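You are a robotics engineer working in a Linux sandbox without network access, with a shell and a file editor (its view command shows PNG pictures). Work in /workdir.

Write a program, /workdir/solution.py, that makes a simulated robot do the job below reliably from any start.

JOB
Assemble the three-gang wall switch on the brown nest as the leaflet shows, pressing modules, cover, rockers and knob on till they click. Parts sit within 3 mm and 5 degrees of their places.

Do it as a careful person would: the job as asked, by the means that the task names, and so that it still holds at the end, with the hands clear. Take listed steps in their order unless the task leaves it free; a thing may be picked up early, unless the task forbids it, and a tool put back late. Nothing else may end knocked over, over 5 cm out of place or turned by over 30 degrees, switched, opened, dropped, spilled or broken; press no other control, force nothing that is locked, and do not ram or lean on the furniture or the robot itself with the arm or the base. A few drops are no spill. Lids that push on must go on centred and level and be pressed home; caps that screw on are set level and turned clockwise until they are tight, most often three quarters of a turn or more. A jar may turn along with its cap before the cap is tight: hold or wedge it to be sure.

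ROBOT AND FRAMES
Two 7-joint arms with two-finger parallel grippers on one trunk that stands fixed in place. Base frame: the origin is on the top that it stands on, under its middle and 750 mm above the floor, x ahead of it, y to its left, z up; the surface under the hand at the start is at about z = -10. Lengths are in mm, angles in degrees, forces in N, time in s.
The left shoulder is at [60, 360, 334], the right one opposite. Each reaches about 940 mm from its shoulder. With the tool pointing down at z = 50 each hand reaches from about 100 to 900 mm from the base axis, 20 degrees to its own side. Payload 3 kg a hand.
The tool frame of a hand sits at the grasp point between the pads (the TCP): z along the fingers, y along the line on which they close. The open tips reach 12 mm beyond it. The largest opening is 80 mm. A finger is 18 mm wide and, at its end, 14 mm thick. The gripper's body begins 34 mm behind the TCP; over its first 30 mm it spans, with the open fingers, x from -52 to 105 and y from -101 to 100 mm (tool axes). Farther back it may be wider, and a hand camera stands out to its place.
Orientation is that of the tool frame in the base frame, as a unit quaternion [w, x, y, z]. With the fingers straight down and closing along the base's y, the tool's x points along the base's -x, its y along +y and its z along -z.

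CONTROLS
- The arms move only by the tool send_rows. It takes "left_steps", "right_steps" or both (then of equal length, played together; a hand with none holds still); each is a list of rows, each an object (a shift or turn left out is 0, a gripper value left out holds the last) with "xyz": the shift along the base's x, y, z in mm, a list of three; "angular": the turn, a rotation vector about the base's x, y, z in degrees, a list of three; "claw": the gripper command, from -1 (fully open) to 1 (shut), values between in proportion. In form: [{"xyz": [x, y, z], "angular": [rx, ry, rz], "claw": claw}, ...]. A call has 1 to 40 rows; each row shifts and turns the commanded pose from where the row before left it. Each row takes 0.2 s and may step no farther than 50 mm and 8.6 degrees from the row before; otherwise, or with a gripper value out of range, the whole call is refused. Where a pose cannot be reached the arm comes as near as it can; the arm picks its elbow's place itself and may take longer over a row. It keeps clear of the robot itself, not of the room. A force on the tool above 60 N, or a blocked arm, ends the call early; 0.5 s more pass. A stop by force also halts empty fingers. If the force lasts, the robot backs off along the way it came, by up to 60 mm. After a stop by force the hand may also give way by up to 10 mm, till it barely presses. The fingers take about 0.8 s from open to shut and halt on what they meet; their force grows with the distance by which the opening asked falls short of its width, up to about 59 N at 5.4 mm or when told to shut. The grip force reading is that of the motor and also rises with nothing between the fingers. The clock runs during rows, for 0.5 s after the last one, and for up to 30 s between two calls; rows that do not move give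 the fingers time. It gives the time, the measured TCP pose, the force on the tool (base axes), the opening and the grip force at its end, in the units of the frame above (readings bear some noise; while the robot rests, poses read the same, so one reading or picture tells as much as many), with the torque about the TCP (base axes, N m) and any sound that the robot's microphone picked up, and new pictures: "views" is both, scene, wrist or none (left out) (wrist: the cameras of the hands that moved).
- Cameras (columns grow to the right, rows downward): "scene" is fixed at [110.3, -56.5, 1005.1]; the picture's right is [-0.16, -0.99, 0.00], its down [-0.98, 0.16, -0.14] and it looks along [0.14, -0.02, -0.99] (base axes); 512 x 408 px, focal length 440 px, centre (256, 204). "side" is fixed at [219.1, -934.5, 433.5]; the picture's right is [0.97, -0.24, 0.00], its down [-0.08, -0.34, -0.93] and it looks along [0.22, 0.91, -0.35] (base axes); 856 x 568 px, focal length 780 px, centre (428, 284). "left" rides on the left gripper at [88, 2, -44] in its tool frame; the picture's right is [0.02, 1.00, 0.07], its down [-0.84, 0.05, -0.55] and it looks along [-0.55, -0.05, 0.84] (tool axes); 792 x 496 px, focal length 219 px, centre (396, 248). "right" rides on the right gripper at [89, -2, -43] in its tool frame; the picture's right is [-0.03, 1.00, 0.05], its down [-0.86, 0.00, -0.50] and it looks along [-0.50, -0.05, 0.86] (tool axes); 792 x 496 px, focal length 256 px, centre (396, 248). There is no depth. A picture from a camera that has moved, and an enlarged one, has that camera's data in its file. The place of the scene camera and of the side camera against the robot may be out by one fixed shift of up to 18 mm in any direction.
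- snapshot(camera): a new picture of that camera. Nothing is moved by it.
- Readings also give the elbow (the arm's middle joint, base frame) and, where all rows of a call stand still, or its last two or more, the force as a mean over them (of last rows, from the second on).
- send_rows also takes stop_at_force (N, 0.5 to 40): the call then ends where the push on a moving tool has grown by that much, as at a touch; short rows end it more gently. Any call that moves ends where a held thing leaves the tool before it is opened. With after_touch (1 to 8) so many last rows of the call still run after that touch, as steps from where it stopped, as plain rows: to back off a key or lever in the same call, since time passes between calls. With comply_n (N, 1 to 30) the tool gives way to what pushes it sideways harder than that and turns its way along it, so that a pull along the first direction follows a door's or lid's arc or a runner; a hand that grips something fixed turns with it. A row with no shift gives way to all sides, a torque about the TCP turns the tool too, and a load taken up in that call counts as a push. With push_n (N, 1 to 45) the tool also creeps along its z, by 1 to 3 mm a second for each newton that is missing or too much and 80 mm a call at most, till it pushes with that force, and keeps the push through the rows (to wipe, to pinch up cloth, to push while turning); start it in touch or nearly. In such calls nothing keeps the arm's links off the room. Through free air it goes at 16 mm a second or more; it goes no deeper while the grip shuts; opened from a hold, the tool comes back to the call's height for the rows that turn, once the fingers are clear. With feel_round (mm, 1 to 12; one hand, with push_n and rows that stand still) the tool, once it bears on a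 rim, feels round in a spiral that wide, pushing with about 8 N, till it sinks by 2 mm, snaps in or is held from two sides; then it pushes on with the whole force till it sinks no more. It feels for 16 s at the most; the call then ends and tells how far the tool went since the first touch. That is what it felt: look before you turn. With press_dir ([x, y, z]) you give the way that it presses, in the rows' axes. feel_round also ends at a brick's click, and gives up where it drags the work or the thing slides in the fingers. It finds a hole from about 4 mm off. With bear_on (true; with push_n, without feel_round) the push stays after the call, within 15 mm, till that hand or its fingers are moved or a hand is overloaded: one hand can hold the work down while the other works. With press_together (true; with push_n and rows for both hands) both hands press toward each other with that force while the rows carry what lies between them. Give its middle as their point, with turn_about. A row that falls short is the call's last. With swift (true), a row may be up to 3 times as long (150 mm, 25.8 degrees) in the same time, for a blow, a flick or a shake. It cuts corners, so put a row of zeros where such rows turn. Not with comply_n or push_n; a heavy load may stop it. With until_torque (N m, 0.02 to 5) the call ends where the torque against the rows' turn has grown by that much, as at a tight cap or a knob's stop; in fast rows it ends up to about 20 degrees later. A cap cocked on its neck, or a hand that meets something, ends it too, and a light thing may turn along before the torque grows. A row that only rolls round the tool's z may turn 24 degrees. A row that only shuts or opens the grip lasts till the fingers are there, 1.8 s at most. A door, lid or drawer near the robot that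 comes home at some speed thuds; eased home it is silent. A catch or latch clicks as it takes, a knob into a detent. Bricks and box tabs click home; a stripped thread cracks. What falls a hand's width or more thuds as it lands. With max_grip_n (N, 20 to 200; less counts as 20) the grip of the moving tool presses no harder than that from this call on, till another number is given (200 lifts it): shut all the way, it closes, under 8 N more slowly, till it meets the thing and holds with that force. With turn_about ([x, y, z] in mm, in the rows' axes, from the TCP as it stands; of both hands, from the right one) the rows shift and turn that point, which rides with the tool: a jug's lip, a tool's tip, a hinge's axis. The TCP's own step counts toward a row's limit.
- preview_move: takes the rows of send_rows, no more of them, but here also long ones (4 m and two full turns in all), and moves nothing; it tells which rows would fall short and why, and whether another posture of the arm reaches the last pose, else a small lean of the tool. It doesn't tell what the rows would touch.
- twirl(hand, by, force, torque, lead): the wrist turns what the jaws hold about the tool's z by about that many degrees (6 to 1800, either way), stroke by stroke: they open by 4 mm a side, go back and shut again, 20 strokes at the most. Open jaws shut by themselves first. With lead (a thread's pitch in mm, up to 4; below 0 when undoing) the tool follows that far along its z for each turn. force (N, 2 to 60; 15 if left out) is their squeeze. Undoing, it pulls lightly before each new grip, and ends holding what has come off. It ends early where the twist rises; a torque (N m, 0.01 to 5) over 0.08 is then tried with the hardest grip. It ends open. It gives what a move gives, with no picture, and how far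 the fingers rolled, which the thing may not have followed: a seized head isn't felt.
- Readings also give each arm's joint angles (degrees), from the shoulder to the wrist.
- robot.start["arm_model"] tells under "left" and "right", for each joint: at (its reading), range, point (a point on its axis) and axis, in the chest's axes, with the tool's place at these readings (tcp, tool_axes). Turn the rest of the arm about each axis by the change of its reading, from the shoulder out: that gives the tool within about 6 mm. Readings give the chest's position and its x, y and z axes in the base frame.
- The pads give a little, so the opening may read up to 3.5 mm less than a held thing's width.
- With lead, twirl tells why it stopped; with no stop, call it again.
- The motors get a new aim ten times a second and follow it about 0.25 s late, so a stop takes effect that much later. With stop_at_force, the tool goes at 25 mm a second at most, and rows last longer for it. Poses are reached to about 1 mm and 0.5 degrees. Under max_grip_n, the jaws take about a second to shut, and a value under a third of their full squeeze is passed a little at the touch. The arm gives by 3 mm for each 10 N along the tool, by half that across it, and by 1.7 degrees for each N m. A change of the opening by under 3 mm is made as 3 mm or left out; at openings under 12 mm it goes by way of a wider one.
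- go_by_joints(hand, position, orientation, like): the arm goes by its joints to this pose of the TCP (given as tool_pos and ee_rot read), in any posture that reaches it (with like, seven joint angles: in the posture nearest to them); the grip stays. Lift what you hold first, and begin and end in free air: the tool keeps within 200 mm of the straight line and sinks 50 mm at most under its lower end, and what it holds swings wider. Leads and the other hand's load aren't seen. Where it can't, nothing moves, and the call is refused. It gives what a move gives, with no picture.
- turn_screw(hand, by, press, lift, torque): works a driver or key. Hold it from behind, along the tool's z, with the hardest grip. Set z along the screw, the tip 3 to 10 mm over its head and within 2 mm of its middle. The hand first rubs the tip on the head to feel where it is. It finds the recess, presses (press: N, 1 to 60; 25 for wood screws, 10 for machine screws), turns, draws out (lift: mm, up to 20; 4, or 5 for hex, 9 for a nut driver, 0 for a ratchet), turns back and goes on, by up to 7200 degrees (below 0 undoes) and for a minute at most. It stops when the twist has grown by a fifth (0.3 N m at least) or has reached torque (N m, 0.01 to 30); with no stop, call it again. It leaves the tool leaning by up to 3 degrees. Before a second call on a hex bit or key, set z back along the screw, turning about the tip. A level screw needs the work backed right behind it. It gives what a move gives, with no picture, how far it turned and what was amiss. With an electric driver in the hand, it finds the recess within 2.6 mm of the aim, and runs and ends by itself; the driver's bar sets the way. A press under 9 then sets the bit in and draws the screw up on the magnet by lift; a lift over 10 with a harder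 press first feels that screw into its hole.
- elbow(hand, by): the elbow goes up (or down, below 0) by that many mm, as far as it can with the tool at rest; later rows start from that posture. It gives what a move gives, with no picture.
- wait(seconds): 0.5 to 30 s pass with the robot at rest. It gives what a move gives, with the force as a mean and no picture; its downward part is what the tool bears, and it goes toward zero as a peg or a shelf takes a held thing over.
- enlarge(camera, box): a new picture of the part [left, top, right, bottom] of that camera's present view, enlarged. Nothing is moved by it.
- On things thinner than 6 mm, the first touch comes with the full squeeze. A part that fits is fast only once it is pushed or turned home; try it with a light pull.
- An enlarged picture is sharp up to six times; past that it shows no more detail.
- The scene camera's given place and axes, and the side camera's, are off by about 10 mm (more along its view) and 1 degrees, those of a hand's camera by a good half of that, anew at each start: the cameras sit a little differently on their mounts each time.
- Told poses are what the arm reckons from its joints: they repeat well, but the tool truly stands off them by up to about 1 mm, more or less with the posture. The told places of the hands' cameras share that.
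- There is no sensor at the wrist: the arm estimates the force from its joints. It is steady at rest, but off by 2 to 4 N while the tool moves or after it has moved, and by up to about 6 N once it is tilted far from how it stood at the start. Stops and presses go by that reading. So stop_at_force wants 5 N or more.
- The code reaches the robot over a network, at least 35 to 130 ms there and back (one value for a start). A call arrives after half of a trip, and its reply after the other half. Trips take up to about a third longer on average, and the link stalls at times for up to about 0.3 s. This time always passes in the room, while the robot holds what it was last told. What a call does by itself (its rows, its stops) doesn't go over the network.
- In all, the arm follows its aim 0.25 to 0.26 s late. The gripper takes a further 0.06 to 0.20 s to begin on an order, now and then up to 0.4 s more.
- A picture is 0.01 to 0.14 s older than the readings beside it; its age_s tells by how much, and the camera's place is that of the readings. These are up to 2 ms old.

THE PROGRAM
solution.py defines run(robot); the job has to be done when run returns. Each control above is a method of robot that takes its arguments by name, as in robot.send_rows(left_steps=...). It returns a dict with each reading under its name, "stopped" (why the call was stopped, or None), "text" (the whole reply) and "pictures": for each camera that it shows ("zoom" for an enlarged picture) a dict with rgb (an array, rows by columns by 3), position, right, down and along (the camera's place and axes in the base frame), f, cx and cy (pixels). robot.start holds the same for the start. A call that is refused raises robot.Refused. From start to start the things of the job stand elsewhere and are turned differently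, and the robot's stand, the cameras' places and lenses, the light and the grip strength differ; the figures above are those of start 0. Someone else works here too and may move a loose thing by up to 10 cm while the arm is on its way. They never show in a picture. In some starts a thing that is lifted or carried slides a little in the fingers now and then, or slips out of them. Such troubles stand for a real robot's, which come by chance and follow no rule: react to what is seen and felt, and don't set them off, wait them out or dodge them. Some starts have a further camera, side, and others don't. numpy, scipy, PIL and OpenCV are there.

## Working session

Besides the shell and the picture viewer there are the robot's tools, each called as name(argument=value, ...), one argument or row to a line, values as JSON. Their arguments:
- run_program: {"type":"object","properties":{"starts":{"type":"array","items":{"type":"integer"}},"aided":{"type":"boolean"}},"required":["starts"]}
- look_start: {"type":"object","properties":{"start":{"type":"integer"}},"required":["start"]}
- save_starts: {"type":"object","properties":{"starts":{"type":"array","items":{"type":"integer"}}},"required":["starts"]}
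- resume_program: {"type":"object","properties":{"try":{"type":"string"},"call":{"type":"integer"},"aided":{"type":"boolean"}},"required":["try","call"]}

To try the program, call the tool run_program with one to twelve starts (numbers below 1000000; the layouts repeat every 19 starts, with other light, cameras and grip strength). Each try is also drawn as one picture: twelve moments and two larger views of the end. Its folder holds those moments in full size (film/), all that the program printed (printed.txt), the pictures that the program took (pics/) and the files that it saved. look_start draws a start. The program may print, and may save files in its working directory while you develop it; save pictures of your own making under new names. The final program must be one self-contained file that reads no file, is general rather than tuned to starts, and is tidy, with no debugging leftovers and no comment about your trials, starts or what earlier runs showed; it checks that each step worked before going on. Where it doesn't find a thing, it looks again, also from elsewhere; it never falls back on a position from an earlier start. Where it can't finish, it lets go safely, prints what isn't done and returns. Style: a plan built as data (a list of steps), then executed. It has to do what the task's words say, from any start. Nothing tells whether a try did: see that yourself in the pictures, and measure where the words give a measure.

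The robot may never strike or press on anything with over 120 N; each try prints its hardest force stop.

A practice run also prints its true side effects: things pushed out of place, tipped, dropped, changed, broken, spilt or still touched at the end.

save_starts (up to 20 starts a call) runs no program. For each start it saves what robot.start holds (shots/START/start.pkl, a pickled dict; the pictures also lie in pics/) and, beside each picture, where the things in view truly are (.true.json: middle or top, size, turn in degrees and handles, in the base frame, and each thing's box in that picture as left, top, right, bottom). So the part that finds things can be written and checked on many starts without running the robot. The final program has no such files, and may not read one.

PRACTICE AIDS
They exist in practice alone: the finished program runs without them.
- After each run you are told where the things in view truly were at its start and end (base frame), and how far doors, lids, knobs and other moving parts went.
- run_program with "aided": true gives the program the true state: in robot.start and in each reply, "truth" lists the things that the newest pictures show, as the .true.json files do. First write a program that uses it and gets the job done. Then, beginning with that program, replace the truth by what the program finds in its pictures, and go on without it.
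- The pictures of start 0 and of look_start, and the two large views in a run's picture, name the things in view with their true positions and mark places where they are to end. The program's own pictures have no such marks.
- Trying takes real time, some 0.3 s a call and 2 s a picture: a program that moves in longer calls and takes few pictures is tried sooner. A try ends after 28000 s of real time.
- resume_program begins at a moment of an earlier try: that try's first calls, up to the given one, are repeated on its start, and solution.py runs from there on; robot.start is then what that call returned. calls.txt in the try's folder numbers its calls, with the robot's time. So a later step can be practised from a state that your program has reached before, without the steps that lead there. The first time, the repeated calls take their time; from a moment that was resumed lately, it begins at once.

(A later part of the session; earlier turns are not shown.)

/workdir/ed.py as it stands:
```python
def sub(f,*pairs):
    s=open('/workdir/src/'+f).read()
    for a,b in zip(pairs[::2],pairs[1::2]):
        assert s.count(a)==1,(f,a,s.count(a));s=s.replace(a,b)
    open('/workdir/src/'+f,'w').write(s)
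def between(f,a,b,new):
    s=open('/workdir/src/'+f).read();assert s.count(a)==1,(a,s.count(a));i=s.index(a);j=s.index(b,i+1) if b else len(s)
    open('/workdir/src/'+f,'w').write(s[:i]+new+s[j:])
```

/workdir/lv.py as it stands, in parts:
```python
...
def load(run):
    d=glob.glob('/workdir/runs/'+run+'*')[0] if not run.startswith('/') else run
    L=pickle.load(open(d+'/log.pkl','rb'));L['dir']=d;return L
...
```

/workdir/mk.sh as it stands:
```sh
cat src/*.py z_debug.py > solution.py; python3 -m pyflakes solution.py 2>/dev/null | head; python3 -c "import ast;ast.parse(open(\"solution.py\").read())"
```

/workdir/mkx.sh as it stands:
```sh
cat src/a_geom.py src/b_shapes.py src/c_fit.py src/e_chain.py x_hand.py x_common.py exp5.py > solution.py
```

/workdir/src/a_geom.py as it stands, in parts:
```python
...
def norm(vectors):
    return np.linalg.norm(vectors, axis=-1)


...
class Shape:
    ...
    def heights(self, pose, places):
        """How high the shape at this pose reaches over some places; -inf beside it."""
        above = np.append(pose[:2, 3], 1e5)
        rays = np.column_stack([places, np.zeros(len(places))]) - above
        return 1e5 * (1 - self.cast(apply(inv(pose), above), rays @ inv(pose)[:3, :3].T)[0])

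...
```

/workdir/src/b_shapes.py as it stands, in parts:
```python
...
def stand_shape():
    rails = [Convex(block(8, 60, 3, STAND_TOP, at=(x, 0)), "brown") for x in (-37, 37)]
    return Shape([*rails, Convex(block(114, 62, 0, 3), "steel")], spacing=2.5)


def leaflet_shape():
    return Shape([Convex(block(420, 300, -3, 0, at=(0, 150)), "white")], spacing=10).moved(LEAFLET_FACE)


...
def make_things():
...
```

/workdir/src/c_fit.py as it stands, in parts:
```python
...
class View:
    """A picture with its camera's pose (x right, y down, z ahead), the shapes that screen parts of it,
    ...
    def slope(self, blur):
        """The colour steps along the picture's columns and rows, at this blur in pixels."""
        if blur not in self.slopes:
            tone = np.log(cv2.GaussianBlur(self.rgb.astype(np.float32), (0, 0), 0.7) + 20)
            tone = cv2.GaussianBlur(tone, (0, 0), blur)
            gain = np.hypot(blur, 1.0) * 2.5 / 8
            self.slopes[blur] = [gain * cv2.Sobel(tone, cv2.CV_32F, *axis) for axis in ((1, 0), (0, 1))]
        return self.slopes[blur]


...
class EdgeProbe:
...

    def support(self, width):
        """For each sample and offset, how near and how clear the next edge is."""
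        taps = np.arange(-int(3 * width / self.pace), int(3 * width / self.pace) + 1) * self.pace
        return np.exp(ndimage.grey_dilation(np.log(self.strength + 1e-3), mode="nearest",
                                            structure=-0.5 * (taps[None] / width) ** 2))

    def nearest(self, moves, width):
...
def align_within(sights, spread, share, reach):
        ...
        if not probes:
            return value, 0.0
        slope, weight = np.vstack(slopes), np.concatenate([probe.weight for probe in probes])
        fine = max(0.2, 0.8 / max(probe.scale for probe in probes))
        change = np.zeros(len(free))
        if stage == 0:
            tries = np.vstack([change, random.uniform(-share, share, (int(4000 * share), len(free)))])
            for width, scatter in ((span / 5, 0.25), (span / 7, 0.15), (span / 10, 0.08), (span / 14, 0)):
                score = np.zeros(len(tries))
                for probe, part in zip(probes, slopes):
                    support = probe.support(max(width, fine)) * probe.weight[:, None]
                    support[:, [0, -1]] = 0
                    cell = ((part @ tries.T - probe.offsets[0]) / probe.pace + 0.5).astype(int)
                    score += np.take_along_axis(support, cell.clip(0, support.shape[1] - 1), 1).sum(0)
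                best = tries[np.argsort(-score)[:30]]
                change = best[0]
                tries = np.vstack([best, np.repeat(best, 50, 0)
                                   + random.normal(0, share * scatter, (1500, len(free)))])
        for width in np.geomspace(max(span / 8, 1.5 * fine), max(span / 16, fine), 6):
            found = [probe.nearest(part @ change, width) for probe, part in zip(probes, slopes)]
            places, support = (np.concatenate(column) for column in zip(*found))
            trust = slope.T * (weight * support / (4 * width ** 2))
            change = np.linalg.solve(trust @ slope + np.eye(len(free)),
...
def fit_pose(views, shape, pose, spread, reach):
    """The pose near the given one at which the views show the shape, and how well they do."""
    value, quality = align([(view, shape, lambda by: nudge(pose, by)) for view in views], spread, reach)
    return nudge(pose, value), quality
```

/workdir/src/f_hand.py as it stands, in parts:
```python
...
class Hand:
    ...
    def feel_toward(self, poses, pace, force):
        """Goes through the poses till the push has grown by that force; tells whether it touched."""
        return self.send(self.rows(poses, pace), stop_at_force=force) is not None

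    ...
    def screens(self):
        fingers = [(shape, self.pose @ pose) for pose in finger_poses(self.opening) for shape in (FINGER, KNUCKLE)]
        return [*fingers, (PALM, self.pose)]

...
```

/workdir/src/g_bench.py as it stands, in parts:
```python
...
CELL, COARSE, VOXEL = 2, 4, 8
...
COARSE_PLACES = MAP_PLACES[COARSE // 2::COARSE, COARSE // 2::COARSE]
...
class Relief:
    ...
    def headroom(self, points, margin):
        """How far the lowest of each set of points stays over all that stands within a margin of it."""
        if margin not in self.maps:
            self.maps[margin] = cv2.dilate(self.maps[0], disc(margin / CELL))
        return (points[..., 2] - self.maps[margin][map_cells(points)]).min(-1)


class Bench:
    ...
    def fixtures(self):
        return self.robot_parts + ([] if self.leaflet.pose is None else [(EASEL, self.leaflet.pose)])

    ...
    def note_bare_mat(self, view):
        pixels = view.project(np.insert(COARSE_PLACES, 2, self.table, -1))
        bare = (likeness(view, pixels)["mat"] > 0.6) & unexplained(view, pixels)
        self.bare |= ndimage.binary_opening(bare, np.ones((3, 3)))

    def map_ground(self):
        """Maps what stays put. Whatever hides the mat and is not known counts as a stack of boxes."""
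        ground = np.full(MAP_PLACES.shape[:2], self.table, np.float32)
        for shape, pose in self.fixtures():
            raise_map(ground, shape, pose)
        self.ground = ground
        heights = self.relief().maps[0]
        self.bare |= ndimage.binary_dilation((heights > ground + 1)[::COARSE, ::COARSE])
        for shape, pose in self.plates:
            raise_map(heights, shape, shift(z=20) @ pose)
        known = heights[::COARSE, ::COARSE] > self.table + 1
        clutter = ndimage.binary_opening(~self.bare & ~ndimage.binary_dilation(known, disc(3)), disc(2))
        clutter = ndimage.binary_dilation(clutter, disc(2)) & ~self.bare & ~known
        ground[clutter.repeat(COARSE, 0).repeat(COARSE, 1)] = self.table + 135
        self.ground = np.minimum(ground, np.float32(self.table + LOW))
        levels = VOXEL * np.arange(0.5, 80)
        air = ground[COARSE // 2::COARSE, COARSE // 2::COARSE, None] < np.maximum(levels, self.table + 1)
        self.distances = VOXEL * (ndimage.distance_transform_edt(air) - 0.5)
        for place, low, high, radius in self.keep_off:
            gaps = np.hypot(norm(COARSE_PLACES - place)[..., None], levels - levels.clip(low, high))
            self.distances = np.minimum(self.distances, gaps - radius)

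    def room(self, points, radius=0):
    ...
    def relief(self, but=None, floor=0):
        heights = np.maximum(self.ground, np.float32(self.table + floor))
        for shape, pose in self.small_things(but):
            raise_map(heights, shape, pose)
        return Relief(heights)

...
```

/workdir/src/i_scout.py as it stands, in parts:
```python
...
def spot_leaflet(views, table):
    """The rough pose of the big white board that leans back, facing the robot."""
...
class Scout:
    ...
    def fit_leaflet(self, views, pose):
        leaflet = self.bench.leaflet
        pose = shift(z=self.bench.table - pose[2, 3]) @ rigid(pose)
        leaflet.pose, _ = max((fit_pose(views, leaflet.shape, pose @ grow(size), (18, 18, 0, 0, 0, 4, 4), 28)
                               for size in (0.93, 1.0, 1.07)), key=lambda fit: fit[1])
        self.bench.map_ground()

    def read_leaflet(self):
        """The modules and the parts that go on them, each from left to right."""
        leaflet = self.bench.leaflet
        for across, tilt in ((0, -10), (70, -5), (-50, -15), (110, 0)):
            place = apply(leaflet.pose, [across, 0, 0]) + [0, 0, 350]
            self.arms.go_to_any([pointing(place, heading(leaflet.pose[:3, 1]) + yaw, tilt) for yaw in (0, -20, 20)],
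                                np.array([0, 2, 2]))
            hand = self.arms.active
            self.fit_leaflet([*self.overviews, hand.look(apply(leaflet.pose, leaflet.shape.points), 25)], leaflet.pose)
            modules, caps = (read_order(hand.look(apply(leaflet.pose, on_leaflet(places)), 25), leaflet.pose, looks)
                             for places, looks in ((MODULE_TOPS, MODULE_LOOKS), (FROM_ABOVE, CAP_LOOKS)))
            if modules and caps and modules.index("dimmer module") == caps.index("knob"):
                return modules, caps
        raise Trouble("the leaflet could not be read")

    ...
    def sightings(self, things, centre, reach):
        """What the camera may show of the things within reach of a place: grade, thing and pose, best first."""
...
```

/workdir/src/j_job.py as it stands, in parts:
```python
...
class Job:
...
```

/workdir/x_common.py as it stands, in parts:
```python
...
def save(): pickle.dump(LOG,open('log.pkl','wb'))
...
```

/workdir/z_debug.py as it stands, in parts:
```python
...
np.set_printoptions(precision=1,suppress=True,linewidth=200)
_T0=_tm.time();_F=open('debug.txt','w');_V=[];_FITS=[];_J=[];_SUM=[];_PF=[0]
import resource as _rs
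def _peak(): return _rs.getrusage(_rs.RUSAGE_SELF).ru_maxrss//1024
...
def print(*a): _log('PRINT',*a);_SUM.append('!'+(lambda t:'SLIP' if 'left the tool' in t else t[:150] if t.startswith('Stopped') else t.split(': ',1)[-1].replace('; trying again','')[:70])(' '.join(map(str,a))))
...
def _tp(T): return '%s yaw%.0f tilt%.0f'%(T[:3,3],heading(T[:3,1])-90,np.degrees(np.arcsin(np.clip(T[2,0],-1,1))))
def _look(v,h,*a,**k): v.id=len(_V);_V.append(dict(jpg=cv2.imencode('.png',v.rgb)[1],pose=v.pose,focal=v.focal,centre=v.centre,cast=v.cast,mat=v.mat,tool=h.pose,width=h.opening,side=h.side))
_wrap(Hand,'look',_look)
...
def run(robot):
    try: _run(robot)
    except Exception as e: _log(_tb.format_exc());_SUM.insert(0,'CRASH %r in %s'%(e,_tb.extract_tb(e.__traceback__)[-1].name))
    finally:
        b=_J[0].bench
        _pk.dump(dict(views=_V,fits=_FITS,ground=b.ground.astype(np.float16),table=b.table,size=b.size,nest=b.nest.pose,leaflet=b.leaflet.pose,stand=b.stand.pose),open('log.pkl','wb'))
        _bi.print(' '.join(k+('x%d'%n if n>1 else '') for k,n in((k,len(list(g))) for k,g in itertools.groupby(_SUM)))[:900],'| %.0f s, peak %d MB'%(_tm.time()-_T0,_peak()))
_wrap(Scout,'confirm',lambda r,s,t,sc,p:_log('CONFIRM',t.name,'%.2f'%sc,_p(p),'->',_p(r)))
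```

```bash
cd /workdir && sed -n 1,30p src/a_geom.py; cat > e1.py <<'E'
from ed import *
sub('c_fit.py','''                score = np.zeros(len(tries))
                for probe, part in zip(probes, slopes):
                    support = probe.support(max(width, fine)) * probe.weight[:, None]
                    support[:, [0, -1]] = 0
                    cell = ((part @ tries.T - probe.offsets[0]) / probe.pace + 0.5).astype(int)
                    score += np.take_along_axis(support, cell.clip(0, support.shape[1] - 1), 1).sum(0)
''','''                score = sum(probe.scores(part, tries, max(width, fine)) for probe, part in zip(probes, slopes))
''','''    def support(self, width):
        """For each sample and offset, how near and how clear the next edge is."""
        taps = np.arange(-int(3 * width / self.pace), int(3 * width / self.pace) + 1) * self.pace
        return np.exp(ndimage.grey_dilation(np.log(self.strength + 1e-3), mode="nearest",
                                            structure=-0.5 * (taps[None] / width) ** 2))
''','''    def scores(self, slope, tries, width):
        """For each tried correction, how near and how clear the edges are once it has moved the samples."""
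        taps = np.arange(-int(3 * width / self.pace), int(3 * width / self.pace) + 1) * self.pace
        support = self.weight[:, None] * np.exp(ndimage.grey_dilation(
            np.log(self.strength + 1e-3), mode="nearest", structure=-0.5 * (taps[None] / width) ** 2))
        support[:, [0, -1]] = 0
        scores = []
        for batch in np.array_split(tries, 16):
            cell = ((slope @ batch.T - self.offsets[0]) / self.pace + 0.5).astype(int)
            scores.append(np.take_along_axis(support, cell.clip(0, support.shape[1] - 1), 1).sum(0))
        return np.concatenate(scores)
''','''            self.slopes[blur] = [gain''','''            self.slopes = dict(list(self.slopes.items())[-2:])  # each takes much memory
            self.slopes[blur] = [gain''')
E
cp -r src src_before_mem; python3 e1.py; cat src/*.py > new_m.py; cat src_before_mem/*.py > old_m.py
cat > memt.py <<'E'
import sys,pickle,resource,time,importlib,numpy as np,cv2
m=importlib.import_module(sys.argv[1])
L=pickle.load(open('runs/064_start58/log.pkl','rb'))
things=m.make_things();shapes={k:t.shape for k,t in things.items()};shapes['leaflet']=m.leaflet_shape();shapes['stand']=m.stand_shape()
print('base',resource.getrusage(0).ru_maxrss//1024)
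cur=None;t0=time.time();out=[];nb=[]
for f in L['fits'][2:120]:
    if cur is None or cur[0]!=f['view']:
        if cur: nb.append(len(cur[1].slopes))
        d=L['views'][f['view']];cur=(f['view'],m.View(cv2.imdecode(d['jpg'],1),d['pose'],d['focal'],d['centre'],[],d['cast'],d['mat']))
    p,q=m.fit_pose([cur[1]],shapes[f['name']],f['start'],f['spread'],f['reach']);out.append(q+p.sum())
print(cur[1].rgb.shape,'peak',resource.getrusage(0).ru_maxrss//1024,'t %.1f'%(time.time()-t0),sum(out),nb)
E
OMP_NUM_THREADS=1 python3 memt.py old_m; OMP_NUM_THREADS=1 python3 memt.py new_m
```

```text
"""Assembles the three-gang wall switch on its nest, as the leaflet shows.

Lengths are in mm, angles in degrees, forces in N. A pose is a 4 x 4 matrix.
"""
import itertools
from contextlib import suppress
from dataclasses import dataclass, replace
from functools import cache, cached_property

import cv2
import numpy as np
from scipy import ndimage
from scipy.spatial import ConvexHull
from scipy.spatial.transform import Rotation

# ----------------------------------------------------------------------------------------------
# Poses and solids
# ----------------------------------------------------------------------------------------------


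def shift(x=0.0, y=0.0, z=0.0):
    pose = np.eye(4)
    pose[:3, 3] = x, y, z
    return pose


def turn(x=0.0, y=0.0, z=0.0):
    """The pose that turns by this rotation vector."""
    pose = np.eye(4)
    pose[:3, :3] = cv2.Rodrigues(np.radians([x, y, z]))[0]
base 131
(496, 792, 3) peak 289 t 7.3 20222.59773543017 [2, 2, 2, 2, 3, 2, 2, 3, 2, 2, 2, 2, 2, 2, 2, 2, 2, 2, 2, 3, 3, 4]
base 131
(496, 792, 3) peak 215 t 7.4 20222.59773543017 [2, 2, 2, 2, 3, 2, 2, 3, 2, 2, 2, 2, 2, 2, 2, 2, 2, 2, 2, 3, 3, 3]
```

```bash
cd /workdir && cat > memt2.py <<'E'
import sys,pickle,time,importlib,numpy as np,cv2,tracemalloc,types
m=importlib.import_module(sys.argv[1])
L=pickle.load(open('runs/064_start58/log.pkl','rb'))
st=pickle.load(open('shots/1/start.pkl','rb'))
job=m.Job(types.SimpleNamespace(start=st));b=job.bench
def V(i):
    d=L['views'][i];return m.View(cv2.imdecode(d['jpg'],1),d['pose'],d['focal'],d['centre'],[(m.PALM,d['tool'])],d['cast'],d['mat'])
def T(n,f):
    tracemalloc.start();t=time.time();r=f();c,p=tracemalloc.get_traced_memory();tracemalloc.stop();print('%-14s kept %4.0f peak %4.0f MB %.1f s'%(n,c/1e6,p/1e6,time.time()-t));return r
vs=[V(i) for i in (8,9,10)]
T('bare',lambda:[b.note_bare_mat(v) for v in vs])
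p=T('spot',lambda:m.spot_leaflet(vs,b.table));print(p[:3,3])
T('fitleaf',lambda:job.scout.fit_leaflet(vs,p))
T('ground',b.map_ground);print(b.distances.sum(),b.distances.min(),b.distances.max());np.save('dist_%s.npy'%sys.argv[1],b.distances)
job.scout.view=lambda *a,**k:(lambda v:(v.screens.extend(b.fixtures()+b.plates),v)[1])(V(9))
T('sight',lambda:job.scout.sightings([b.nest],np.array([340,-200]),315))
T('relief',lambda:b.relief().headroom(np.zeros((3,3)),4))
E
OMP_NUM_THREADS=1 python3 memt2.py new_m
```

```text
bare           kept   14 peak   28 MB 0.2 s
spot           kept    0 peak   94 MB 0.3 s
[471.76235846  28.49518786 -10.        ]
fitleaf        kept  141 peak  277 MB 0.8 s
ground         kept   27 peak  164 MB 0.3 s
524259688.9635752 -116.22905847300703 523.7575200790606
sight          kept    0 peak   72 MB 2.6 s
relief         kept    0 peak    5 MB 0.0 s
```

```bash
cd /workdir && cat > e1.py <<'E'
from ed import *
sub('g_bench.py','''        levels = VOXEL * np.arange(0.5, 80)
        air = ground[COARSE // 2::COARSE, COARSE // 2::COARSE, None] < np.maximum(levels, self.table + 1)
        self.distances = VOXEL * (ndimage.distance_transform_edt(air) - 0.5)
        for place, low, high, radius in self.keep_off:
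            gaps = np.hypot(norm(COARSE_PLACES - place)[..., None], levels - levels.clip(low, high))
            self.distances = np.minimum(self.distances, gaps - radius)
''','''        self.map_distances(ground[COARSE // 2::COARSE, COARSE // 2::COARSE])

    def map_distances(self, tops):
        """Maps how far each voxel lies from the robot's own body and from things of these heights."""
        levels = VOXEL * np.arange(0.5, 80, dtype=np.float32)
        airs = [(tops < max(level, self.table + 1)).astype(np.uint8) for level in levels]
        beside = VOXEL * np.minimum([cv2.distanceTransform(air, cv2.DIST_L2, 0) for air in airs], len(tops))
        radii = [norm(COARSE_PLACES - place) for place, *_ in self.keep_off]
        self.distances = np.zeros((*tops.shape, len(levels)), np.float32)
        for index, level in enumerate(levels):
            gaps = [np.hypot(aside, level - level.clip(low, high)) - radius
                    for aside, (_, low, high, radius) in zip(radii, self.keep_off)]
            gaps.append(np.sqrt((beside ** 2 + (levels[:, None, None] - level) ** 2).min(0)) - VOXEL / 2)
            self.distances[..., index] = np.min(gaps, 0)
''')
sub('i_scout.py','''                return modules, caps
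''','''                self.overviews = []
                return modules, caps
''')
E
python3 e1.py; cat src/*.py > new2_m.py; OMP_NUM_THREADS=1 python3 memt2.py new2_m; python3 -c "
import numpy as np
print(np.abs(np.load('dist_new_m.npy')-np.load('dist_new2_m.npy')).max())"; grep -n "overviews\|distances" src/*.py | cut -c1-140
# the debug tail keeps pictures on disk rather than in memory
python3 - <<'E'
s=open('z_debug.py').read()
s=s.replace("_V.append(dict(jpg=cv2.imencode('.png',v.rgb)[1],","_pk.dump(cv2.imencode('.png',v.rgb)[1],_PICS);_V.append(dict(")
s=s.replace("_T0=_tm.time();","import tempfile as _tf;_PICS=_tf.TemporaryFile(dir='.')\n_T0=_tm.time();")
s=s.replace("        b=_J[0].bench\n","        b=_J[0].bench;_SUM.append('%dMB'%_peak());_PICS.seek(0)\n        for v in _V: v['jpg']=_pk.load(_PICS)\n")
s=s.replace("'| %.0f s, peak %d MB'%(_tm.time()-_T0,_peak())","'| %.0f s'%(_tm.time()-_T0)")
open('z_debug.py','w').write(s)
E
sh mk.sh; grep -n -E "PRINT|MOVE|DONE|CONFIRM" runs/063_start67/debug.txt | cut -c1-190 | sed -n 9,60p
```

```text
bare           kept   14 peak   28 MB 0.2 s
spot           kept    0 peak   94 MB 0.3 s
[471.76235846  28.49518786 -10.        ]
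fitleaf        kept  128 peak  177 MB 0.7 s
ground         kept   15 peak   64 MB 0.3 s
5.242597e+08 -116.22906 523.7575
sight          kept    0 peak   72 MB 2.4 s
relief         kept    0 peak    5 MB 0.0 s
3.0356765023498156e-05
src/g_bench.py:51:        self.ground = self.distances = None
src/g_bench.py:83:        self.map_distances(ground[COARSE // 2::COARSE, COARSE // 2::COARSE])
src/g_bench.py:85:    def map_distances(self, tops):
src/g_bench.py:91:        self.distances = np.zeros((*tops.shape, len(levels)), np.float32)
src/g_bench.py:96:            self.distances[..., index] = np.min(gaps, 0)
src/g_bench.py:101:        gaps = ndimage.map_coordinates(self.distances, voxels, order=1, mode="nearest")
src/g_bench.py:120:                + 0.2 * norm(COARSE_PLACES - HANDY) + 1.5 * np.maximum(220 - self.distances[..., 15], 0))
src/i_scout.py:82:        self.overviews, self.searches = [], 0
src/i_scout.py:102:        self.overviews = views
src/i_scout.py:120:            self.fit_leaflet([*self.overviews, hand.look(apply(leaflet.pose, leaflet.shape.points), 25)], leaflet.pose)
src/i_scout.py:124:                self.overviews = []
118: 173 CONFIRM knob 0.83 [ 120.  -153.    -6.3] yaw13.9 tilt0.0 -> [ 120.  -153.    -6.3] yaw13.9 tilt0.0
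134: 176 MOVE grid frame right seat cost 0.1 w23 take [260.4  87.7  11.6] yaw-183 tilt0 put [313.8 -86.3  31.8] yaw-183 tilt0
176: 199 DONE grid frame
183: 213 MOVE dimmer module right DETOUR cost 7.9 w46 take [ 284.8 -182.3   14.8] yaw41 tilt-0 put [325.  193.9  14.6] yaw90 tilt-0
215: 243 MOVE dimmer module right seat cost 3.2 w46 take [324.3 193.5   8.7] yaw-270 tilt-21 put [314.6 -80.6  36.1] yaw87 tilt66
226: 252 PRINT dimmer module: stopped (right hand): the held thing left the tool; the commanded pose is now the measured one; trying again
246: 301 CONFIRM dimmer module 0.60 [277.9 145.4  13.5] yaw-162.5 tilt83.5 -> [278.3 147.9  12.6] yaw17.4 tilt83.3
252: 309 MOVE dimmer module right seat cost 4.1 w46 take [273.2 147.4  20.2] yaw17 tilt-20 put [316.  -77.9  36.7] yaw87 tilt62
259: 312 PRINT dimmer module: the fingers did not get around it; trying again
268: 336 MOVE dimmer module right DETOUR cost 6.6 w46 take [275.  145.6  17.8] yaw-162 tilt0 put [323.3 193.8  11.3] yaw-135 tilt3
280: 341 PRINT dimmer module: the fingers did not get around it; trying again
289: 363 MOVE dimmer module right DETOUR cost 6.8 w46 take [275.6 146.4  18. ] yaw16 tilt0 put [323.4 193.7  11.4] yaw45 tilt-3
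296: 366 PRINT dimmer module: the fingers did not get around it; trying again
301: 389 MOVE dimmer module right DETOUR cost 7.2 w46 take [275.6 144.3  19.7] yaw16 tilt11 put [324.1 193.9  12.7] yaw45 tilt9
308: 392 PRINT dimmer module: the fingers did not get around it; trying again
316: 412 MOVE dimmer module right DETOUR cost 7.2 w46 take [273.4 143.5  20. ] yaw-166 tilt11 put [323.2 192.9  12.5] yaw-135 tilt15
323: 416 PRINT dimmer module: the fingers did not get around it; trying again
328: 438 MOVE dimmer module right DETOUR cost 7.7 w46 take [275.8 144.7  20.2] yaw-166 tilt-11 put [324.2 193.7  12.9] yaw-135 tilt-9
336: 442 PRINT dimmer module: the fingers did not get around it; trying again
345: 464 MOVE dimmer module right DETOUR cost 7.8 w46 take [276.2 144.1  21.4] yaw14 tilt23 put [325.  193.7  14.3] yaw45 tilt20
354: 468 PRINT dimmer module: the fingers did not get around it; trying again
363: 491 MOVE dimmer module right DETOUR cost 8.1 w46 take [273.2 141.9  21.5] yaw-165 tilt23 put [346.8  49.9  13.5] yaw90 tilt28
373: 495 PRINT dimmer module: the fingers did not get around it; trying again
382: 516 MOVE dimmer module right DETOUR cost 8.2 w46 take [276.9 143.5  21.9] yaw15 tilt34 put [325.5 194.1  14. ] yaw45 tilt33
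389: 519 PRINT dimmer module: the fingers did not get around it; trying again
396: 537 MOVE dimmer module right DETOUR cost 8.6 w26 take [284.9 131.7  21.8] yaw-259 tilt24 put [337.8 191.3   9.7] yaw-225 tilt4
415: 553 MOVE dimmer module right seat cost 3.4 w46 take [322.6 193.2   8.7] yaw44 tilt-21 put [314.6 -80.6  36.1] yaw87 tilt66
480: 605 DONE dimmer module
484: 616 MOVE light module right DETOUR cost 8.0 w26 take [227.8 -71.5   8. ] yaw-175 tilt-0 put [358.   53.7   7.9] yaw45 tilt-0
515: 639 MOVE light module left seat cost 3.0 w46 take [343.3  51.4   7.9] yaw-45 tilt-12 put [ 313.4 -110.4   35.2] yaw-92 tilt75
590: 701 DONE light module
600: 707 MOVE heater module right seat cost 3.6 w46 take [ 399.2 -253.6    7.9] yaw-28 tilt-12 put [314.5 -59.2  36.3] yaw88 tilt75
667: 771 DONE heater module
670: 773 MOVE cover frame right seat cost 1.7 w18 take [191.7  -1.8  11.2] yaw50 tilt0 put [347.  -86.9  44.9] yaw88 tilt0
680: 779 PRINT cover frame: stopped (right hand): the held thing left the tool; the commanded pose is now the measured one; trying again
696: 796 CONFIRM cover frame 0.57 [193.9   9.   -6.2] yaw55.3 tilt0.0 -> [194.2  10.5  -4.3] yaw-124.9 tilt2.4
702: 802 MOVE cover frame right seat cost 1.8 w18 take [220.5  -8.2  13.2] yaw55 tilt-0 put [346.9 -86.5  44.9] yaw88 tilt2
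713: 810 PRINT cover frame: stopped (right hand): the held thing left the tool; the commanded pose is now the measured one; trying again
721: 821 CONFIRM cover frame 0.71 [259.8 -31.4  14.4] yaw71.4 tilt29.8 -> [259.8 -31.4  14.4] yaw71.4 tilt29.8
725: 827 MOVE cover frame right seat cost 2.9 w8 take [267.4   5.3  32.4] yaw-19 tilt-12 put [321.3 -48.7  45.3] yaw-2 tilt18
782: 869 DONE cover frame
796: 878 MOVE red rocker left seat cost 1.2 w46 take [ 288.8 -352.1    6.5] yaw-8 tilt0 put [ 313.1 -107.5   49.1] yaw-93 tilt0
810: 888 PRINT red rocker: stopped (left hand): the held thing left the tool; the commanded pose is now the measured one; trying again
817: 895 CONFIRM red rocker 0.71 [424.6 -72.5   2.1] yaw-194.5 tilt180.0 -> [424.6 -72.5   2.1] yaw-194.5 tilt180.0
821: 900 MOVE red rocker left DETOUR cost 45.3 w46 take [424.6 -72.5   6.4] yaw-15 tilt0 put [213.  -91.    6.3] yaw0 tilt-0
847: 935 MOVE red rocker left DETOUR cost 32.1 w46 take [212.8 -91.3   8.9] yaw0 tilt-24 put [332.4 189.6   8.8] yaw-45 tilt53
870: 963 MOVE red rocker left DETOUR cost 6.3 w46 take [324.7 198.2  13.1] yaw-45 tilt0 put [329.4 192.6   9.5] yaw-45 tilt47
887: 980 MOVE red rocker left seat cost 1.1 w46 take [325.2 196.9   6.4] yaw-45 tilt-0 put [ 313.1 -107.5   49.1] yaw-93 tilt-0
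892: 983 MOVE red rocker left seat cost 1.0 w46 take [329.2 192.8   7.1] yaw-45 tilt-0 put [ 313.1 -107.5   49.1] yaw-93 tilt-0
964:1036 DONE red rocker
973:1042 MOVE white rocker right seat cost 0.9 w46 take [ 365.1 -423.4    6.5] yaw62 tilt0 put [314.  -62.3  48.9] yaw87 tilt0
1042:1092 DONE white rocker
```

```bash
cd /workdir && sed -n '215,226p;240,310p' runs/063_start67/debug.txt | sed -E 's/ +/ /g; s/stop_at_force/saf/' | cut -c1-175
```

```text
 243 MOVE dimmer module right seat cost 3.2 w46 take [324.3 193.5 8.7] yaw-270 tilt-21 put [314.6 -80.6 36.1] yaw87 tilt66
 244 judge <genexpr> dimmer module v58 0.64 fit#182 q0.74 [324.8 198.2 4.1] yaw-89.8 tilt87.4 d [ 0.5 -0.3 -0.3]
 244 judge <genexpr> dimmer module v58 0.65
 245 send r 2 t240 [325.3, 193.2, 33.8] F [-0.4, 0.6, 0.7] w 51.7 
 245 send r 1 t241 [325.3, 193.1, 33.9] F [-0.3, 0.7, 0.7] w 51.7 
 246 send r 11 {'saf': 7} t244 [324.6, 193.1, 8.2] F [1.9, 0.4, 1.0] w 51.7 q [ 46 43 17 121 1 -1 -35] 
 247 send r 2 t245 [324.4, 193.0, 8.3] F [0.8, 1.1, 2.0] w 46.1 
 248 send r 2 t246 [324.3, 193.0, 8.3] F [0.7, 1.2, 1.9] w 46.1 
 250 send r 7 t248 [325.3, 193.2, 119.0] F [-0.1, 0.7, 0.0] w 46.1 
 252 go_b r 0 t250 [299.4, 137.8, 85.1] F [1.1, 0.4, 1.5] w 46.1 q [ 46 26 17 125 -4 32 -29] 
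 252 go_b r 0 t251 [294.1, 107.9, 79.6] F [0.0, -0.3, 1.8] w 29.0 q [ 48 26 15 125 -7 41 -27] STOP stopped (right hand): the held thing left the tool; the commanded pose is no
 252 PRINT dimmer module: stopped (right hand): the held thing left the tool; the commanded pose is now the measured one; trying again
 289 go_b r 0 t286 [291.2, 133.6, 149.9] F [-0.2, -0.2, 1.6] w 1.9 q [ 44 15 18 131 23 32 -62] 
 290 go_b r 0 t289 [283.1, 161.4, 161.0] F [0.6, -1.5, 1.9] w 1.9 q [ 57 16 8 126 12 34 -126] 
 291 go_b r 0 t291 [273.8, 190.5, 178.2] F [1.6, -0.2, -0.1] w 1.9 q [ 69 17 0 122 2 36 -190] 
 291 send r 2 t292 [274.4, 191.2, 179.0] F [1.8, 0.3, 0.6] w 1.9 
 293 judge recognise dimmer module v62 0.32 fit#249 q0.37 [278.1 142.7 4.2] yaw-165.1 tilt87.0 d [ 0.3 1.1 -0.2]
 301 judge recognise dimmer module v62 0.60 fit#272 q0.66 [278.3 147.9 12.6] yaw17.4 tilt83.3 d [0. 0.1 0.2]
 301 CONFIRM dimmer module 0.60 [277.9 145.4 13.5] yaw-162.5 tilt83.5 -> [278.3 147.9 12.6] yaw17.4 tilt83.3
 305 go_b r 0 t303 [268.3, 177.8, 172.2] F [-0.2, -0.2, 1.1] w 1.9 q [ 70 17 0 122 -9 40 -122] 
 306 go_b r 0 t306 [266.2, 166.2, 166.8] F [0.0, 0.5, 1.3] w 1.9 q [ 67 17 4 123 -20 43 -54] 
 307 go_b r 0 t308 [267.8, 155.4, 165.8] F [1.2, -0.5, 0.6] w 1.9 q [ 68 16 4 123 -29 46 14] 
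 308 go_b r 0 t310 [272.5, 147.4, 168.3] F [1.4, -0.7, 1.0] w 1.9 q [ 68 16 5 124 -39 49 81] 
 309 send r 5 t312 [273.8, 148.0, 57.9] F [0.9, 0.1, 0.7] w 1.9 
 309 MOVE dimmer module right seat cost 4.1 w46 take [273.2 147.4 20.2] yaw17 tilt-20 put [316. -77.9 36.7] yaw87 tilt62
 309 send r 2 t313 [273.9, 147.9, 58.0] F [1.0, 0.2, 0.7] w 51.4 
 310 judge <genexpr> dimmer module v63 0.62 fit#279 q0.76 [279. 145.8 10.7] yaw17.6 tilt84.0 d [ 0.7 -2.2 -1.9]
 310 judge <genexpr> dimmer module v63 0.62
 311 send r 2 t315 [273.6, 145.1, 46.7] F [0.4, -0.8, 0.6] w 51.4 
 312 send r 12 {'saf': 7} t317 [272.2, 145.9, 36.6] F [0.0, 1.0, 2.3] w 51.4 q [ 70 32 1 121 -50 37 94] STOP stopped in row 7 (right hand): the force on the tool changed by as
 312 send r 2 t318 [275.6, 143.7, 46.8] F [0.3, -0.7, -0.1] w 51.4 
 312 PRINT dimmer module: the fingers did not get around it; trying again
 313 send r 2 t319 [275.5, 143.7, 46.7] F [0.3, -0.6, -0.1] w 54.2 
 313 send r 2 t320 [275.4, 143.7, 65.9] F [1.8, 0.6, 1.6] w 54.2 
 333 send r 9 t336 [274.9, 144.4, 210.7] F [0.7, -0.5, 0.5] w 54.2 q [ 67 11 6 124 -37 53 78] 
 333 go_b r 0 t337 [275.0, 146.0, 176.2] F [1.2, -0.8, 0.4] w 54.2 q [ 66 16 6 122 -32 52 30] 
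 334 go_b r 0 t339 [274.3, 146.8, 141.7] F [1.3, 0.8, 0.6] w 54.2 q [ 67 21 5 120 -26 51 -19] 
 335 go_b r 0 t341 [274.4, 147.2, 107.5] F [1.4, -0.3, 0.8] w 54.2 q [ 67 26 4 118 -21 50 -68] 
 336 go_b r 0 t343 [274.9, 145.8, 73.5] F [0.7, -0.5, 1.9] w 54.2 q [ 67 30 3 116 -16 49 -116] 
 336 send r 2 t344 [274.6, 144.9, 56.1] F [1.6, 0.8, 2.6] w 54.2 
 336 MOVE dimmer module right DETOUR cost 6.6 w46 take [275. 145.6 17.8] yaw-162 tilt0 put [323.3 193.8 11.3] yaw-135 tilt3
 336 send r 2 t345 [274.6, 145.0, 56.1] F [1.6, 0.8, 2.5] w 51.4 
 337 judge <genexpr> dimmer module v64 0.74 fit#282 q0.79 [279.5 146.4 10.7] yaw15.6 tilt83.9 d [ 0.6 0.6 -0. ]
 338 judge <genexpr> dimmer module v64 0.74 fit#284 q0.79 [279.5 146.3 10.7] yaw15.7 tilt83.8 d [0. 0. 0.]
 338 send r 2 t346 [276.2, 146.2, 46.5] F [0.2, -0.8, 0.0] w 51.4 
 338 send r 1 t347 [275.8, 147.2, 46.2] F [0.1, 0.4, 0.6] w 51.4 
 339 send r 1 t348 [275.2, 145.8, 46.3] F [-0.2, -0.6, 1.1] w 51.4 
 339 send r 1 t349 [275.4, 147.4, 46.2] F [1.1, 0.5, 1.0] w 51.4 
 339 send r 1 t349 [275.2, 145.7, 46.3] F [1.6, 1.5, 1.5] w 51.4 
 340 send r 1 t350 [275.8, 147.1, 47.4] F [1.3, 1.2, 0.8] w 51.4 
 341 send r 12 {'saf': 7} t352 [275.2, 147.7, 34.1] F [0.8, 1.1, 3.0] w 51.4 q [ 66 35 3 114 -17 46 -114] STOP stopped in row 8 (right hand): the force on the tool changed by 
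 341 send r 2 t353 [276.4, 145.5, 46.2] F [0.4, 0.5, 0.2] w 51.4 
 341 PRINT dimmer module: the fingers did not get around it; trying again
 342 send r 2 t354 [276.2, 145.6, 46.2] F [0.4, -0.2, 0.7] w 54.2 
 342 send r 2 t355 [276.0, 145.4, 66.2] F [1.0, -0.5, 0.8] w 54.2 
 360 send r 2 t368 [276.0, 145.5, 84.5] F [1.5, 0.4, 0.8] w 54.2 
 360 go_b r 0 t370 [275.4, 145.4, 86.4] F [1.0, 0.3, 1.3] w 54.2 q [ 66 29 4 115 -16 52 -69] 
 361 go_b r 0 t372 [275.6, 145.3, 88.0] F [1.7, -1.0, 1.1] w 54.2 q [ 68 29 2 115 -15 51 -25] 
 362 go_b r 0 t374 [275.4, 146.2, 89.6] F [0.9, 0.4, 1.2] w 54.2 q [ 70 29 0 115 -13 51 18] 
 363 go_b r 0 t375 [275.0, 146.4, 92.1] F [1.4, 0.5, 0.6] w 54.2 q [ 71 28 -2 115 -12 51 63] 
 363 send r 3 t377 [275.4, 145.9, 55.8] F [0.8, 0.6, 1.4] w 54.2 
 363 MOVE dimmer module right DETOUR cost 6.8 w46 take [275.6 146.4 18. ] yaw16 tilt0 put [323.4 193.7 11.4] yaw45 tilt-3
 364 send r 2 t378 [275.4, 145.9, 55.8] F [0.8, 0.6, 1.4] w 51.4 
 364 judge <genexpr> dimmer module v65 0.62 fit#285 q0.74 [278.9 144.1 11.1] yaw16.0 tilt84.3 d [-0.6 -2.3 0.4]
 365 judge <genexpr> dimmer module v65 0.63 fit#287 q0.74 [278.9 144.1 11.1] yaw15.7 tilt84.5 d [-0. -0. 0.]
 365 send r 2 t379 [275.2, 144.2, 47.2] F [0.6, -0.4, 2.3] w 51.4 
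 366 send r 12 {'saf': 7} t381 [274.5, 145.7, 34.9] F [-0.4, 1.1, 3.1] w 51.4 q [ 71 35 -2 115 -14 45 64] STOP stopped in row 9 (right hand): the force on the tool changed by 
 366 send r 2 t382 [275.4, 143.2, 46.6] F [1.1, 0.2, 0.1] w 51.4 
 366 PRINT dimmer module: the fingers did not get around it; trying again
 367 send r 2 t383 [275.3, 143.3, 46.5] F [0.2, -0.5, 0.6] w 54.2 
 367 send r 2 t384 [275.7, 143.4, 66.3] F [0.9, 0.1, 0.5] w 54.2 
 388 go_b r 0 t398 [274.6, 144.5, 57.8] F [2.1, 0.1, 1.4] w 54.2 q [ 68 35 0 109 -2 58 55] 
 389 send r 2 t399 [276.2, 144.1, 57.7] F [1.2, -0.2, 1.3] w 54.2 
 389 MOVE dimmer module right DETOUR cost 7.2 w46 take [275.6 144.3 19.7] yaw16 tilt11 put [324.1 193.9 12.7] yaw45 tilt9
 389 send r 2 t400 [276.2, 144.1, 57.7] F [1.2, -0.2, 1.3] w 51.4 
 390 judge <genexpr> dimmer module v66 0.59 fit#288 q0.69 [278. 143.5 11.5] yaw14.4 tilt84.3 d [-0.9 -0.6 0.4]
 390 judge <genexpr> dimmer module v66 0.59
 390 send r 2 t401 [275.0, 143.6, 47.5] F [0.9, -0.7, 1.5] w 51.4 
 391 send r 11 {'saf': 7} t403 [274.8, 144.9, 35.6] F [0.2, -0.4, 3.3] w 51.4 q [ 67 38 0 107 -2 56 56] STOP stopped in row 8 (right hand): the force on the tool changed by as
 392 send r 2 t404 [274.2, 142.4, 48.0] F [1.0, -0.2, 1.8] w 51.4 
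 392 PRINT dimmer module: the fingers did not get around it; trying again
 392 send r 2 t405 [274.2, 142.4, 48.0] F [1.0, -0.2, 1.8] w 54.2 
 392 send r 2 t406 [275.1, 143.3, 67.4] F [1.2, 0.8, 1.0] w 54.2 
```

```bash
cd /workdir && python3 lv.py 063_start67 f249 f272 f279 f282 f285 f288; sed -n '227,240p' runs/063_start67/debug.txt | grep judge | cut -c1-170; sed -n '/^class Thing/,/^def make_things/p' src/b_shapes.py
```

```text
 261   judge recognise dimmer module v60 0.32 fit#185 q0.37 [278.5 147.8   4.5] yaw-161.1 tilt87.0 d [-0.1 -0.5  0.2]
 270   judge recognise dimmer module v60 0.60 fit#210 q0.66 [277.8 145.5  13.2] yaw-162.6 tilt83.5 d [-0.  -0.   0.1]
 275   judge recognise dimmer module v61 0.32 fit#217 q0.37 [278.6 147.8   4.5] yaw-161.1 tilt87.0 d [-0.2 -0.7  0.2]
 284   judge recognise dimmer module v61 0.60
class Thing:
    name: str
    shape: Shape
    badge: tuple = ()       # the colours by which it is spotted
    rests: tuple = ((0, 0),)    # the turns about its x and y with which it can lie
    pinches: tuple = ()
    pushes: tuple = ()
    drop: float = 0.0       # how far over its seat it may be let go
    folds: int = 2          # its symmetry about z; 1 if it has to keep facing the robot
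    leans: tuple = ()       # steep leans from which it still falls upright when it is set down
    levels: tuple = (0,)    # how far over the table it may be laid out
    leeway: tuple = (4, 4, 0.7, 0, 0, 10, 1)    # how far a first fit may shift, turn and grow it
    pose: np.ndarray = None     # None while it is not known where it lies
    last_place: np.ndarray = None
    seated: bool = False

    @property
    def middle(self):
        return apply(self.pose, self.shape.middle)

    def settle(self, pose):
        """Takes this as the thing's pose, and keeps its last place if that is not known."""
        self.pose = pose
        self.last_place = self.last_place if pose is None else self.middle

    def differ(self, pose, other):
        """How far the thing's corners lie apart in two poses, as far as that shows."""
        return norm(apply(self.nearest_alike(pose, other), self.shape.points) - apply(other, self.shape.points)).max()

    def alike(self, pose):
        return [pose @ turn(z=360 * k / self.folds) for k in range(self.folds)]

    def nearest_alike(self, pose, other):
        """Of the poses that look the same as the given one, the nearest to another."""
        spin = heading(inv(pose)[:3, :3] @ other[:3, 0])
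        return pose @ turn(z=spin if self.folds > 2 else round(spin / 180) * 180)


def make_things():
```

View /workdir/v/l.png

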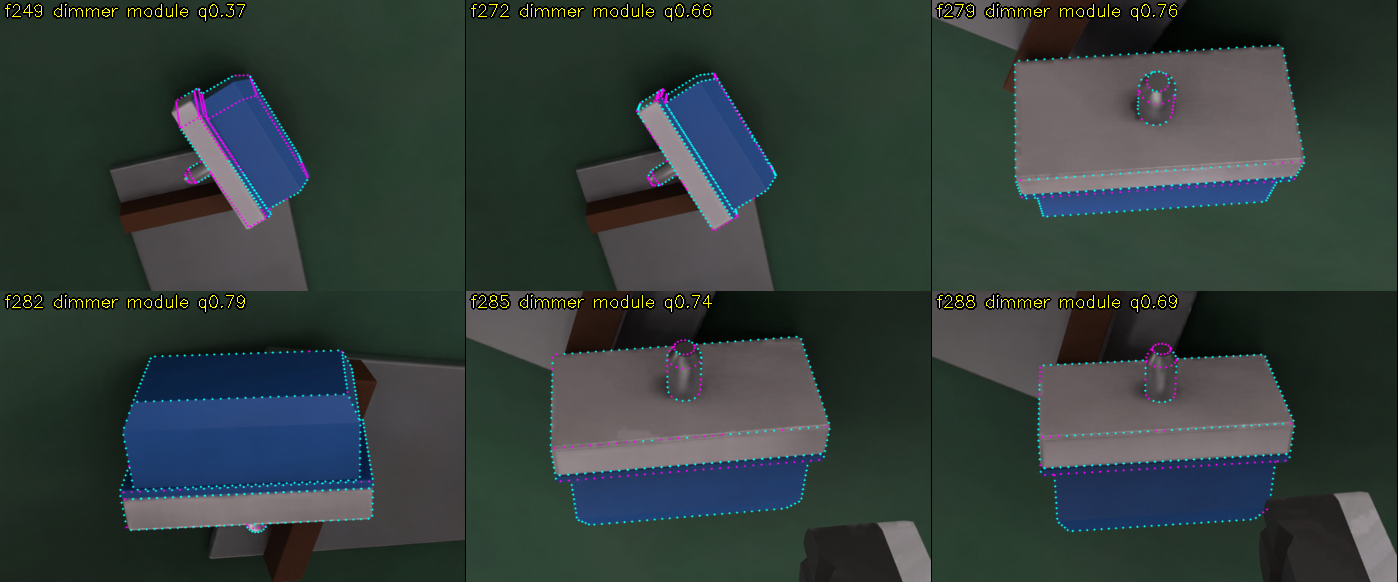

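```bash
cd /workdir && sed -n '/^PLAY\|^def load_points/,+0p' src/h_plan.py; sed -n '130,300p' src/h_plan.py
```

```text
PLAY, LOOK_HEIGHT, AWKWARD = 3.0, 38, 6
def load_points(part, hold, size):


@dataclass(eq=False)
class Grip:
    hold: np.ndarray    # the tool's pose in the part's frame
    width: float
    bite: float         # how far the fingertips reach below the middle of the faces
    cost: float
    back: np.ndarray    # the shift of the tool to where it comes straight down


@dataclass(eq=False)
class Move:
    hand: Hand
    grip: Grip
    take: np.ndarray    # the tool's pose where it grips
    goal: np.ndarray    # the part's pose where it is put
    cost: float
    to_seat: bool = False


def grips(part, pose, relief):
    """The grips in which the fingers get around a part that lies at this pose."""
    found = []
    for pinch in part.pinches:
        point, axis = apply(pose, pinch.point), rigid(pose)[:3, :3] @ pinch.axis
        if abs(axis[2]) > 0.45:
            continue
        width = pinch.width * size_of(pose)
        fingers = np.vstack([finger_points(width), finger_points(width + 2 * PLAY)])
        down = axis[2] * axis - [0, 0, 1]
        for across, tilt in itertools.product((axis, -axis), pinch.tilts):
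            lean = turn(y=tilt) @ shift(z=-PAD_MIDDLE)
            tool = frame(point, [np.cross(across, down), across, down]) @ lean
            depth = apply(lean, fingers)[:, 2].max()
            bite = min(pinch.bite, depth, depth + relief.headroom(apply(tool, fingers), 2) - 0.9)
            tool = shift(z=depth - bite) @ tool
            own = apply(inv(tool) @ pose, part.shape.edge_samples[0][::2])
            beside = np.column_stack([own[:, 0], np.abs(own[:, 1]) - width / 2 - PLAY, own[:, 2]])
            if bite > 0.8 and all(solid.distance(points).min() > 0 for shape, points in
                                  ((FINGER, beside), (KNUCKLE, beside), (PALM, own)) for solid in shape.solids):
                cost = pinch.cost + abs(tilt) / 30 + 2 * (1 - bite / min(pinch.bite, depth))
                found.append(Grip(inv(rigid(pose)) @ tool, width, bite, cost, shift(z=-pinch.run_up)))
    return found


def release_gaps(tools, width, relief):
    """How far over these poses the fingers must stay to open freely."""
    fingers = np.vstack([finger_points(width + 2), finger_points(width + 2 * PLAY)])
    return np.maximum(0.7 - relief.headroom(apply_each(tools, fingers), 0), 0)


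def hover_height(part, goal, size, relief):
    """How far over its goal a part clears all that stands around that."""
    return max(-relief.headroom(apply(goal @ grow(size), part.shape.edge_samples[0]), 6), 0) + 13


def retreat(tool, table):
    """The poses by which the fingers duck out from under a part that has toppled onto them."""
    yaw = heading(tool[:3, 1]) - 90
    return np.array([shift(*tool[:2, 3], table) @ turn(z=yaw) @ pointing((back, 0, 24), 0, tilt)
                     for back, tilt in ((40, 45), (95, 15))])


def load_points(part, hold, size):
    return apply(inv(hold) @ grow(size), np.vstack([part.shape.points, part.shape.edge_samples[0][::6]]))


class Planner:
    """Finds moves for a part: straight to its seat, or else to where it can be gripped better."""

    def __init__(self, arms):
        self.arms, self.bench = arms, arms.bench
        self.tried = {part: [] for part in self.bench.things.values()}

    def moves(self, part, pose, options, goals, drop, relief):
        """The moves that take a part from a pose to one of the goals and let it fall no more than drop."""
        found, takes = [], rigid(pose) @ np.reshape([grip.hold for grip in options], (-1, 4, 4))
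        gates = takes @ np.reshape([grip.back for grip in options], (-1, 4, 4))
        for hand in self.arms.hands:
            efforts = np.maximum(self.arms.strain(hand, takes, relief), self.arms.strain(hand, gates, relief))
            for grip, take, effort in zip(options, takes, efforts):
                puts = goals @ grip.hold
                fair = (puts[:, 2, 0] > -0.38) & (np.abs(puts[:, 2, 1]) < 0.1) & (puts[:, 2, 2] < 0.1)
                if np.isinf(effort) or not fair.any():
                    continue
                puts = puts[fair]
                gaps = release_gaps(puts, grip.width, relief)
                puts[:, 2, 3] += gaps
                costs = effort + grip.cost + gaps / 5 + self.arms.strain(hand, puts, relief) + (1 + puts[:, 2, 2])
                costs += norm(puts[:, :3, 1] - take[:3, 1]) / 4 + 3 * np.maximum(-puts[:, 2, 0], 0)
                found += [Move(hand, grip, take, goal, cost)
                          for goal, gap, cost in zip(goals[fair], gaps, costs) if gap <= drop and np.isfinite(cost)]
        return found

    def settled(self, part, pose):
        """The pose that a part takes when it is let go on the table at this one."""
        ups = np.array([attitude[2, :3] for x, y in part.rests for attitude in part.alike(turn(x=x, y=y))])
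        up = pose[:3, :3] @ ups[np.argmax(ups @ pose[2, :3])]
        tip_over = turn(*Rotation.align_vectors([0, 0, 1], up)[0].as_rotvec(degrees=True))
        pose = rigid(pose) @ grow(self.bench.size)
        return part.shape.resting(tip_over @ pose, apply(pose, part.shape.middle), self.bench.table)

    def places_to_rest(self, part):
        """Poses on free spots of the table in which the part would stay, and be no less upright than now."""
        bench, attitudes = self.bench, {}
        leans = np.array([(8, 0), *((0, lean) for lean in (0, 8, 16, *part.leans))])
        for (x, y), lean in itertools.product(part.rests, (*leans, *-leans)):
            least = 0.9 if norm(lean) in part.leans else max(rigid(part.pose)[2, 2] - 0.3, -0.5)
            for rest in part.alike(turn(x=x, y=y))[::max(part.folds // 2, 1)]:
                if not lean.any() or rest[2, 2] > least:
                    attitudes[(*rest[2, :3].round(2), *lean)] = turn(*lean) @ rest @ grow(bench.size)
        places = np.reshape([rigid(part.shape.resting(turn(z=yaw) @ attitude, spot, bench.table))
                             for spot in bench.free_spots(part, 4) for yaw in range(0, 360, 45)
                             for attitude in attitudes.values()], (-1, 4, 4))
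        return places if part.folds > 1 else places[places[:, :3, 1] @ part.pose[:3, 1] > 0.5]

    def detours(self, part, options, seats, relief):
        """Moves that lay a part on the table as it has not lain before. Their costs include the way on from there."""
        by_goal, by_rest, grips_at_rest = {}, {}, {}
        for move in self.ranked(self.moves(part, part.pose, options, self.places_to_rest(part), 3, relief)):
            by_goal.setdefault(move.goal.tobytes(), []).append(move)
        for group in by_goal.values():
            rest = self.settled(part, group[0].goal)
            up, place = tuple(rest[2, :3].round(1)), tuple(rest.round(1).flat)
            if up not in grips_at_rest:
                grips_at_rest[up] = grips(part, rest, relief)
            if place not in by_rest:
                onward = self.moves(part, rest, grips_at_rest[up], seats, part.drop, relief)
                by_rest[place] = (min([move.cost for move in onward], default=12 + 8 * (1 - up[2]) ** 2)
                                  + (apply(rest, part.shape.middle)[2] - self.bench.table) / 5
                                  + 20 * any(apart(rigid(rest), earlier) < 35 for earlier in self.tried[part]))
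            lean = norm(turn_between(group[0].goal, rigid(rest)))
            for move in group:
                move.cost += by_rest[place] + min(lean, 30) / 8
                if lean > TOPPLE:
                    way_out = retreat(move.goal @ move.grip.hold, self.bench.table)
                    move.cost += self.arms.strain(move.hand, way_out, relief).max()
                if np.isfinite(move.cost):
                    yield move

    def ranked(self, moves):
        return sorted(moves, key=lambda move: move.cost + 0.8 * (move.hand is not self.arms.active))

    def next_move(self, part, seat, due):
        """Makes the way to the place over the part where the best move begins, and returns that move or None.

        A part that is not due yet is only laid aside.
        """
        arms, relief, seats = self.arms, self.bench.relief(part), np.array(part.alike(seat))
        self.tried[part] += part.alike(rigid(part.pose))
        options, refused = grips(part, part.pose, relief), []
        moves = [replace(move, to_seat=True)
                 for move in self.moves(part, part.pose, options, seats, part.drop, relief) if due]
        if all(move.cost > AWKWARD for move in moves):
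            moves += self.detours(part, options, seats, relief)
        for move in self.ranked(moves):
            if (move.hand, move.grip) not in refused:
                if arms.go(move.hand, move.take @ move.grip.back, LOOK_HEIGHT):
                    return move
                refused.append((move.hand, move.grip))
        return None
```

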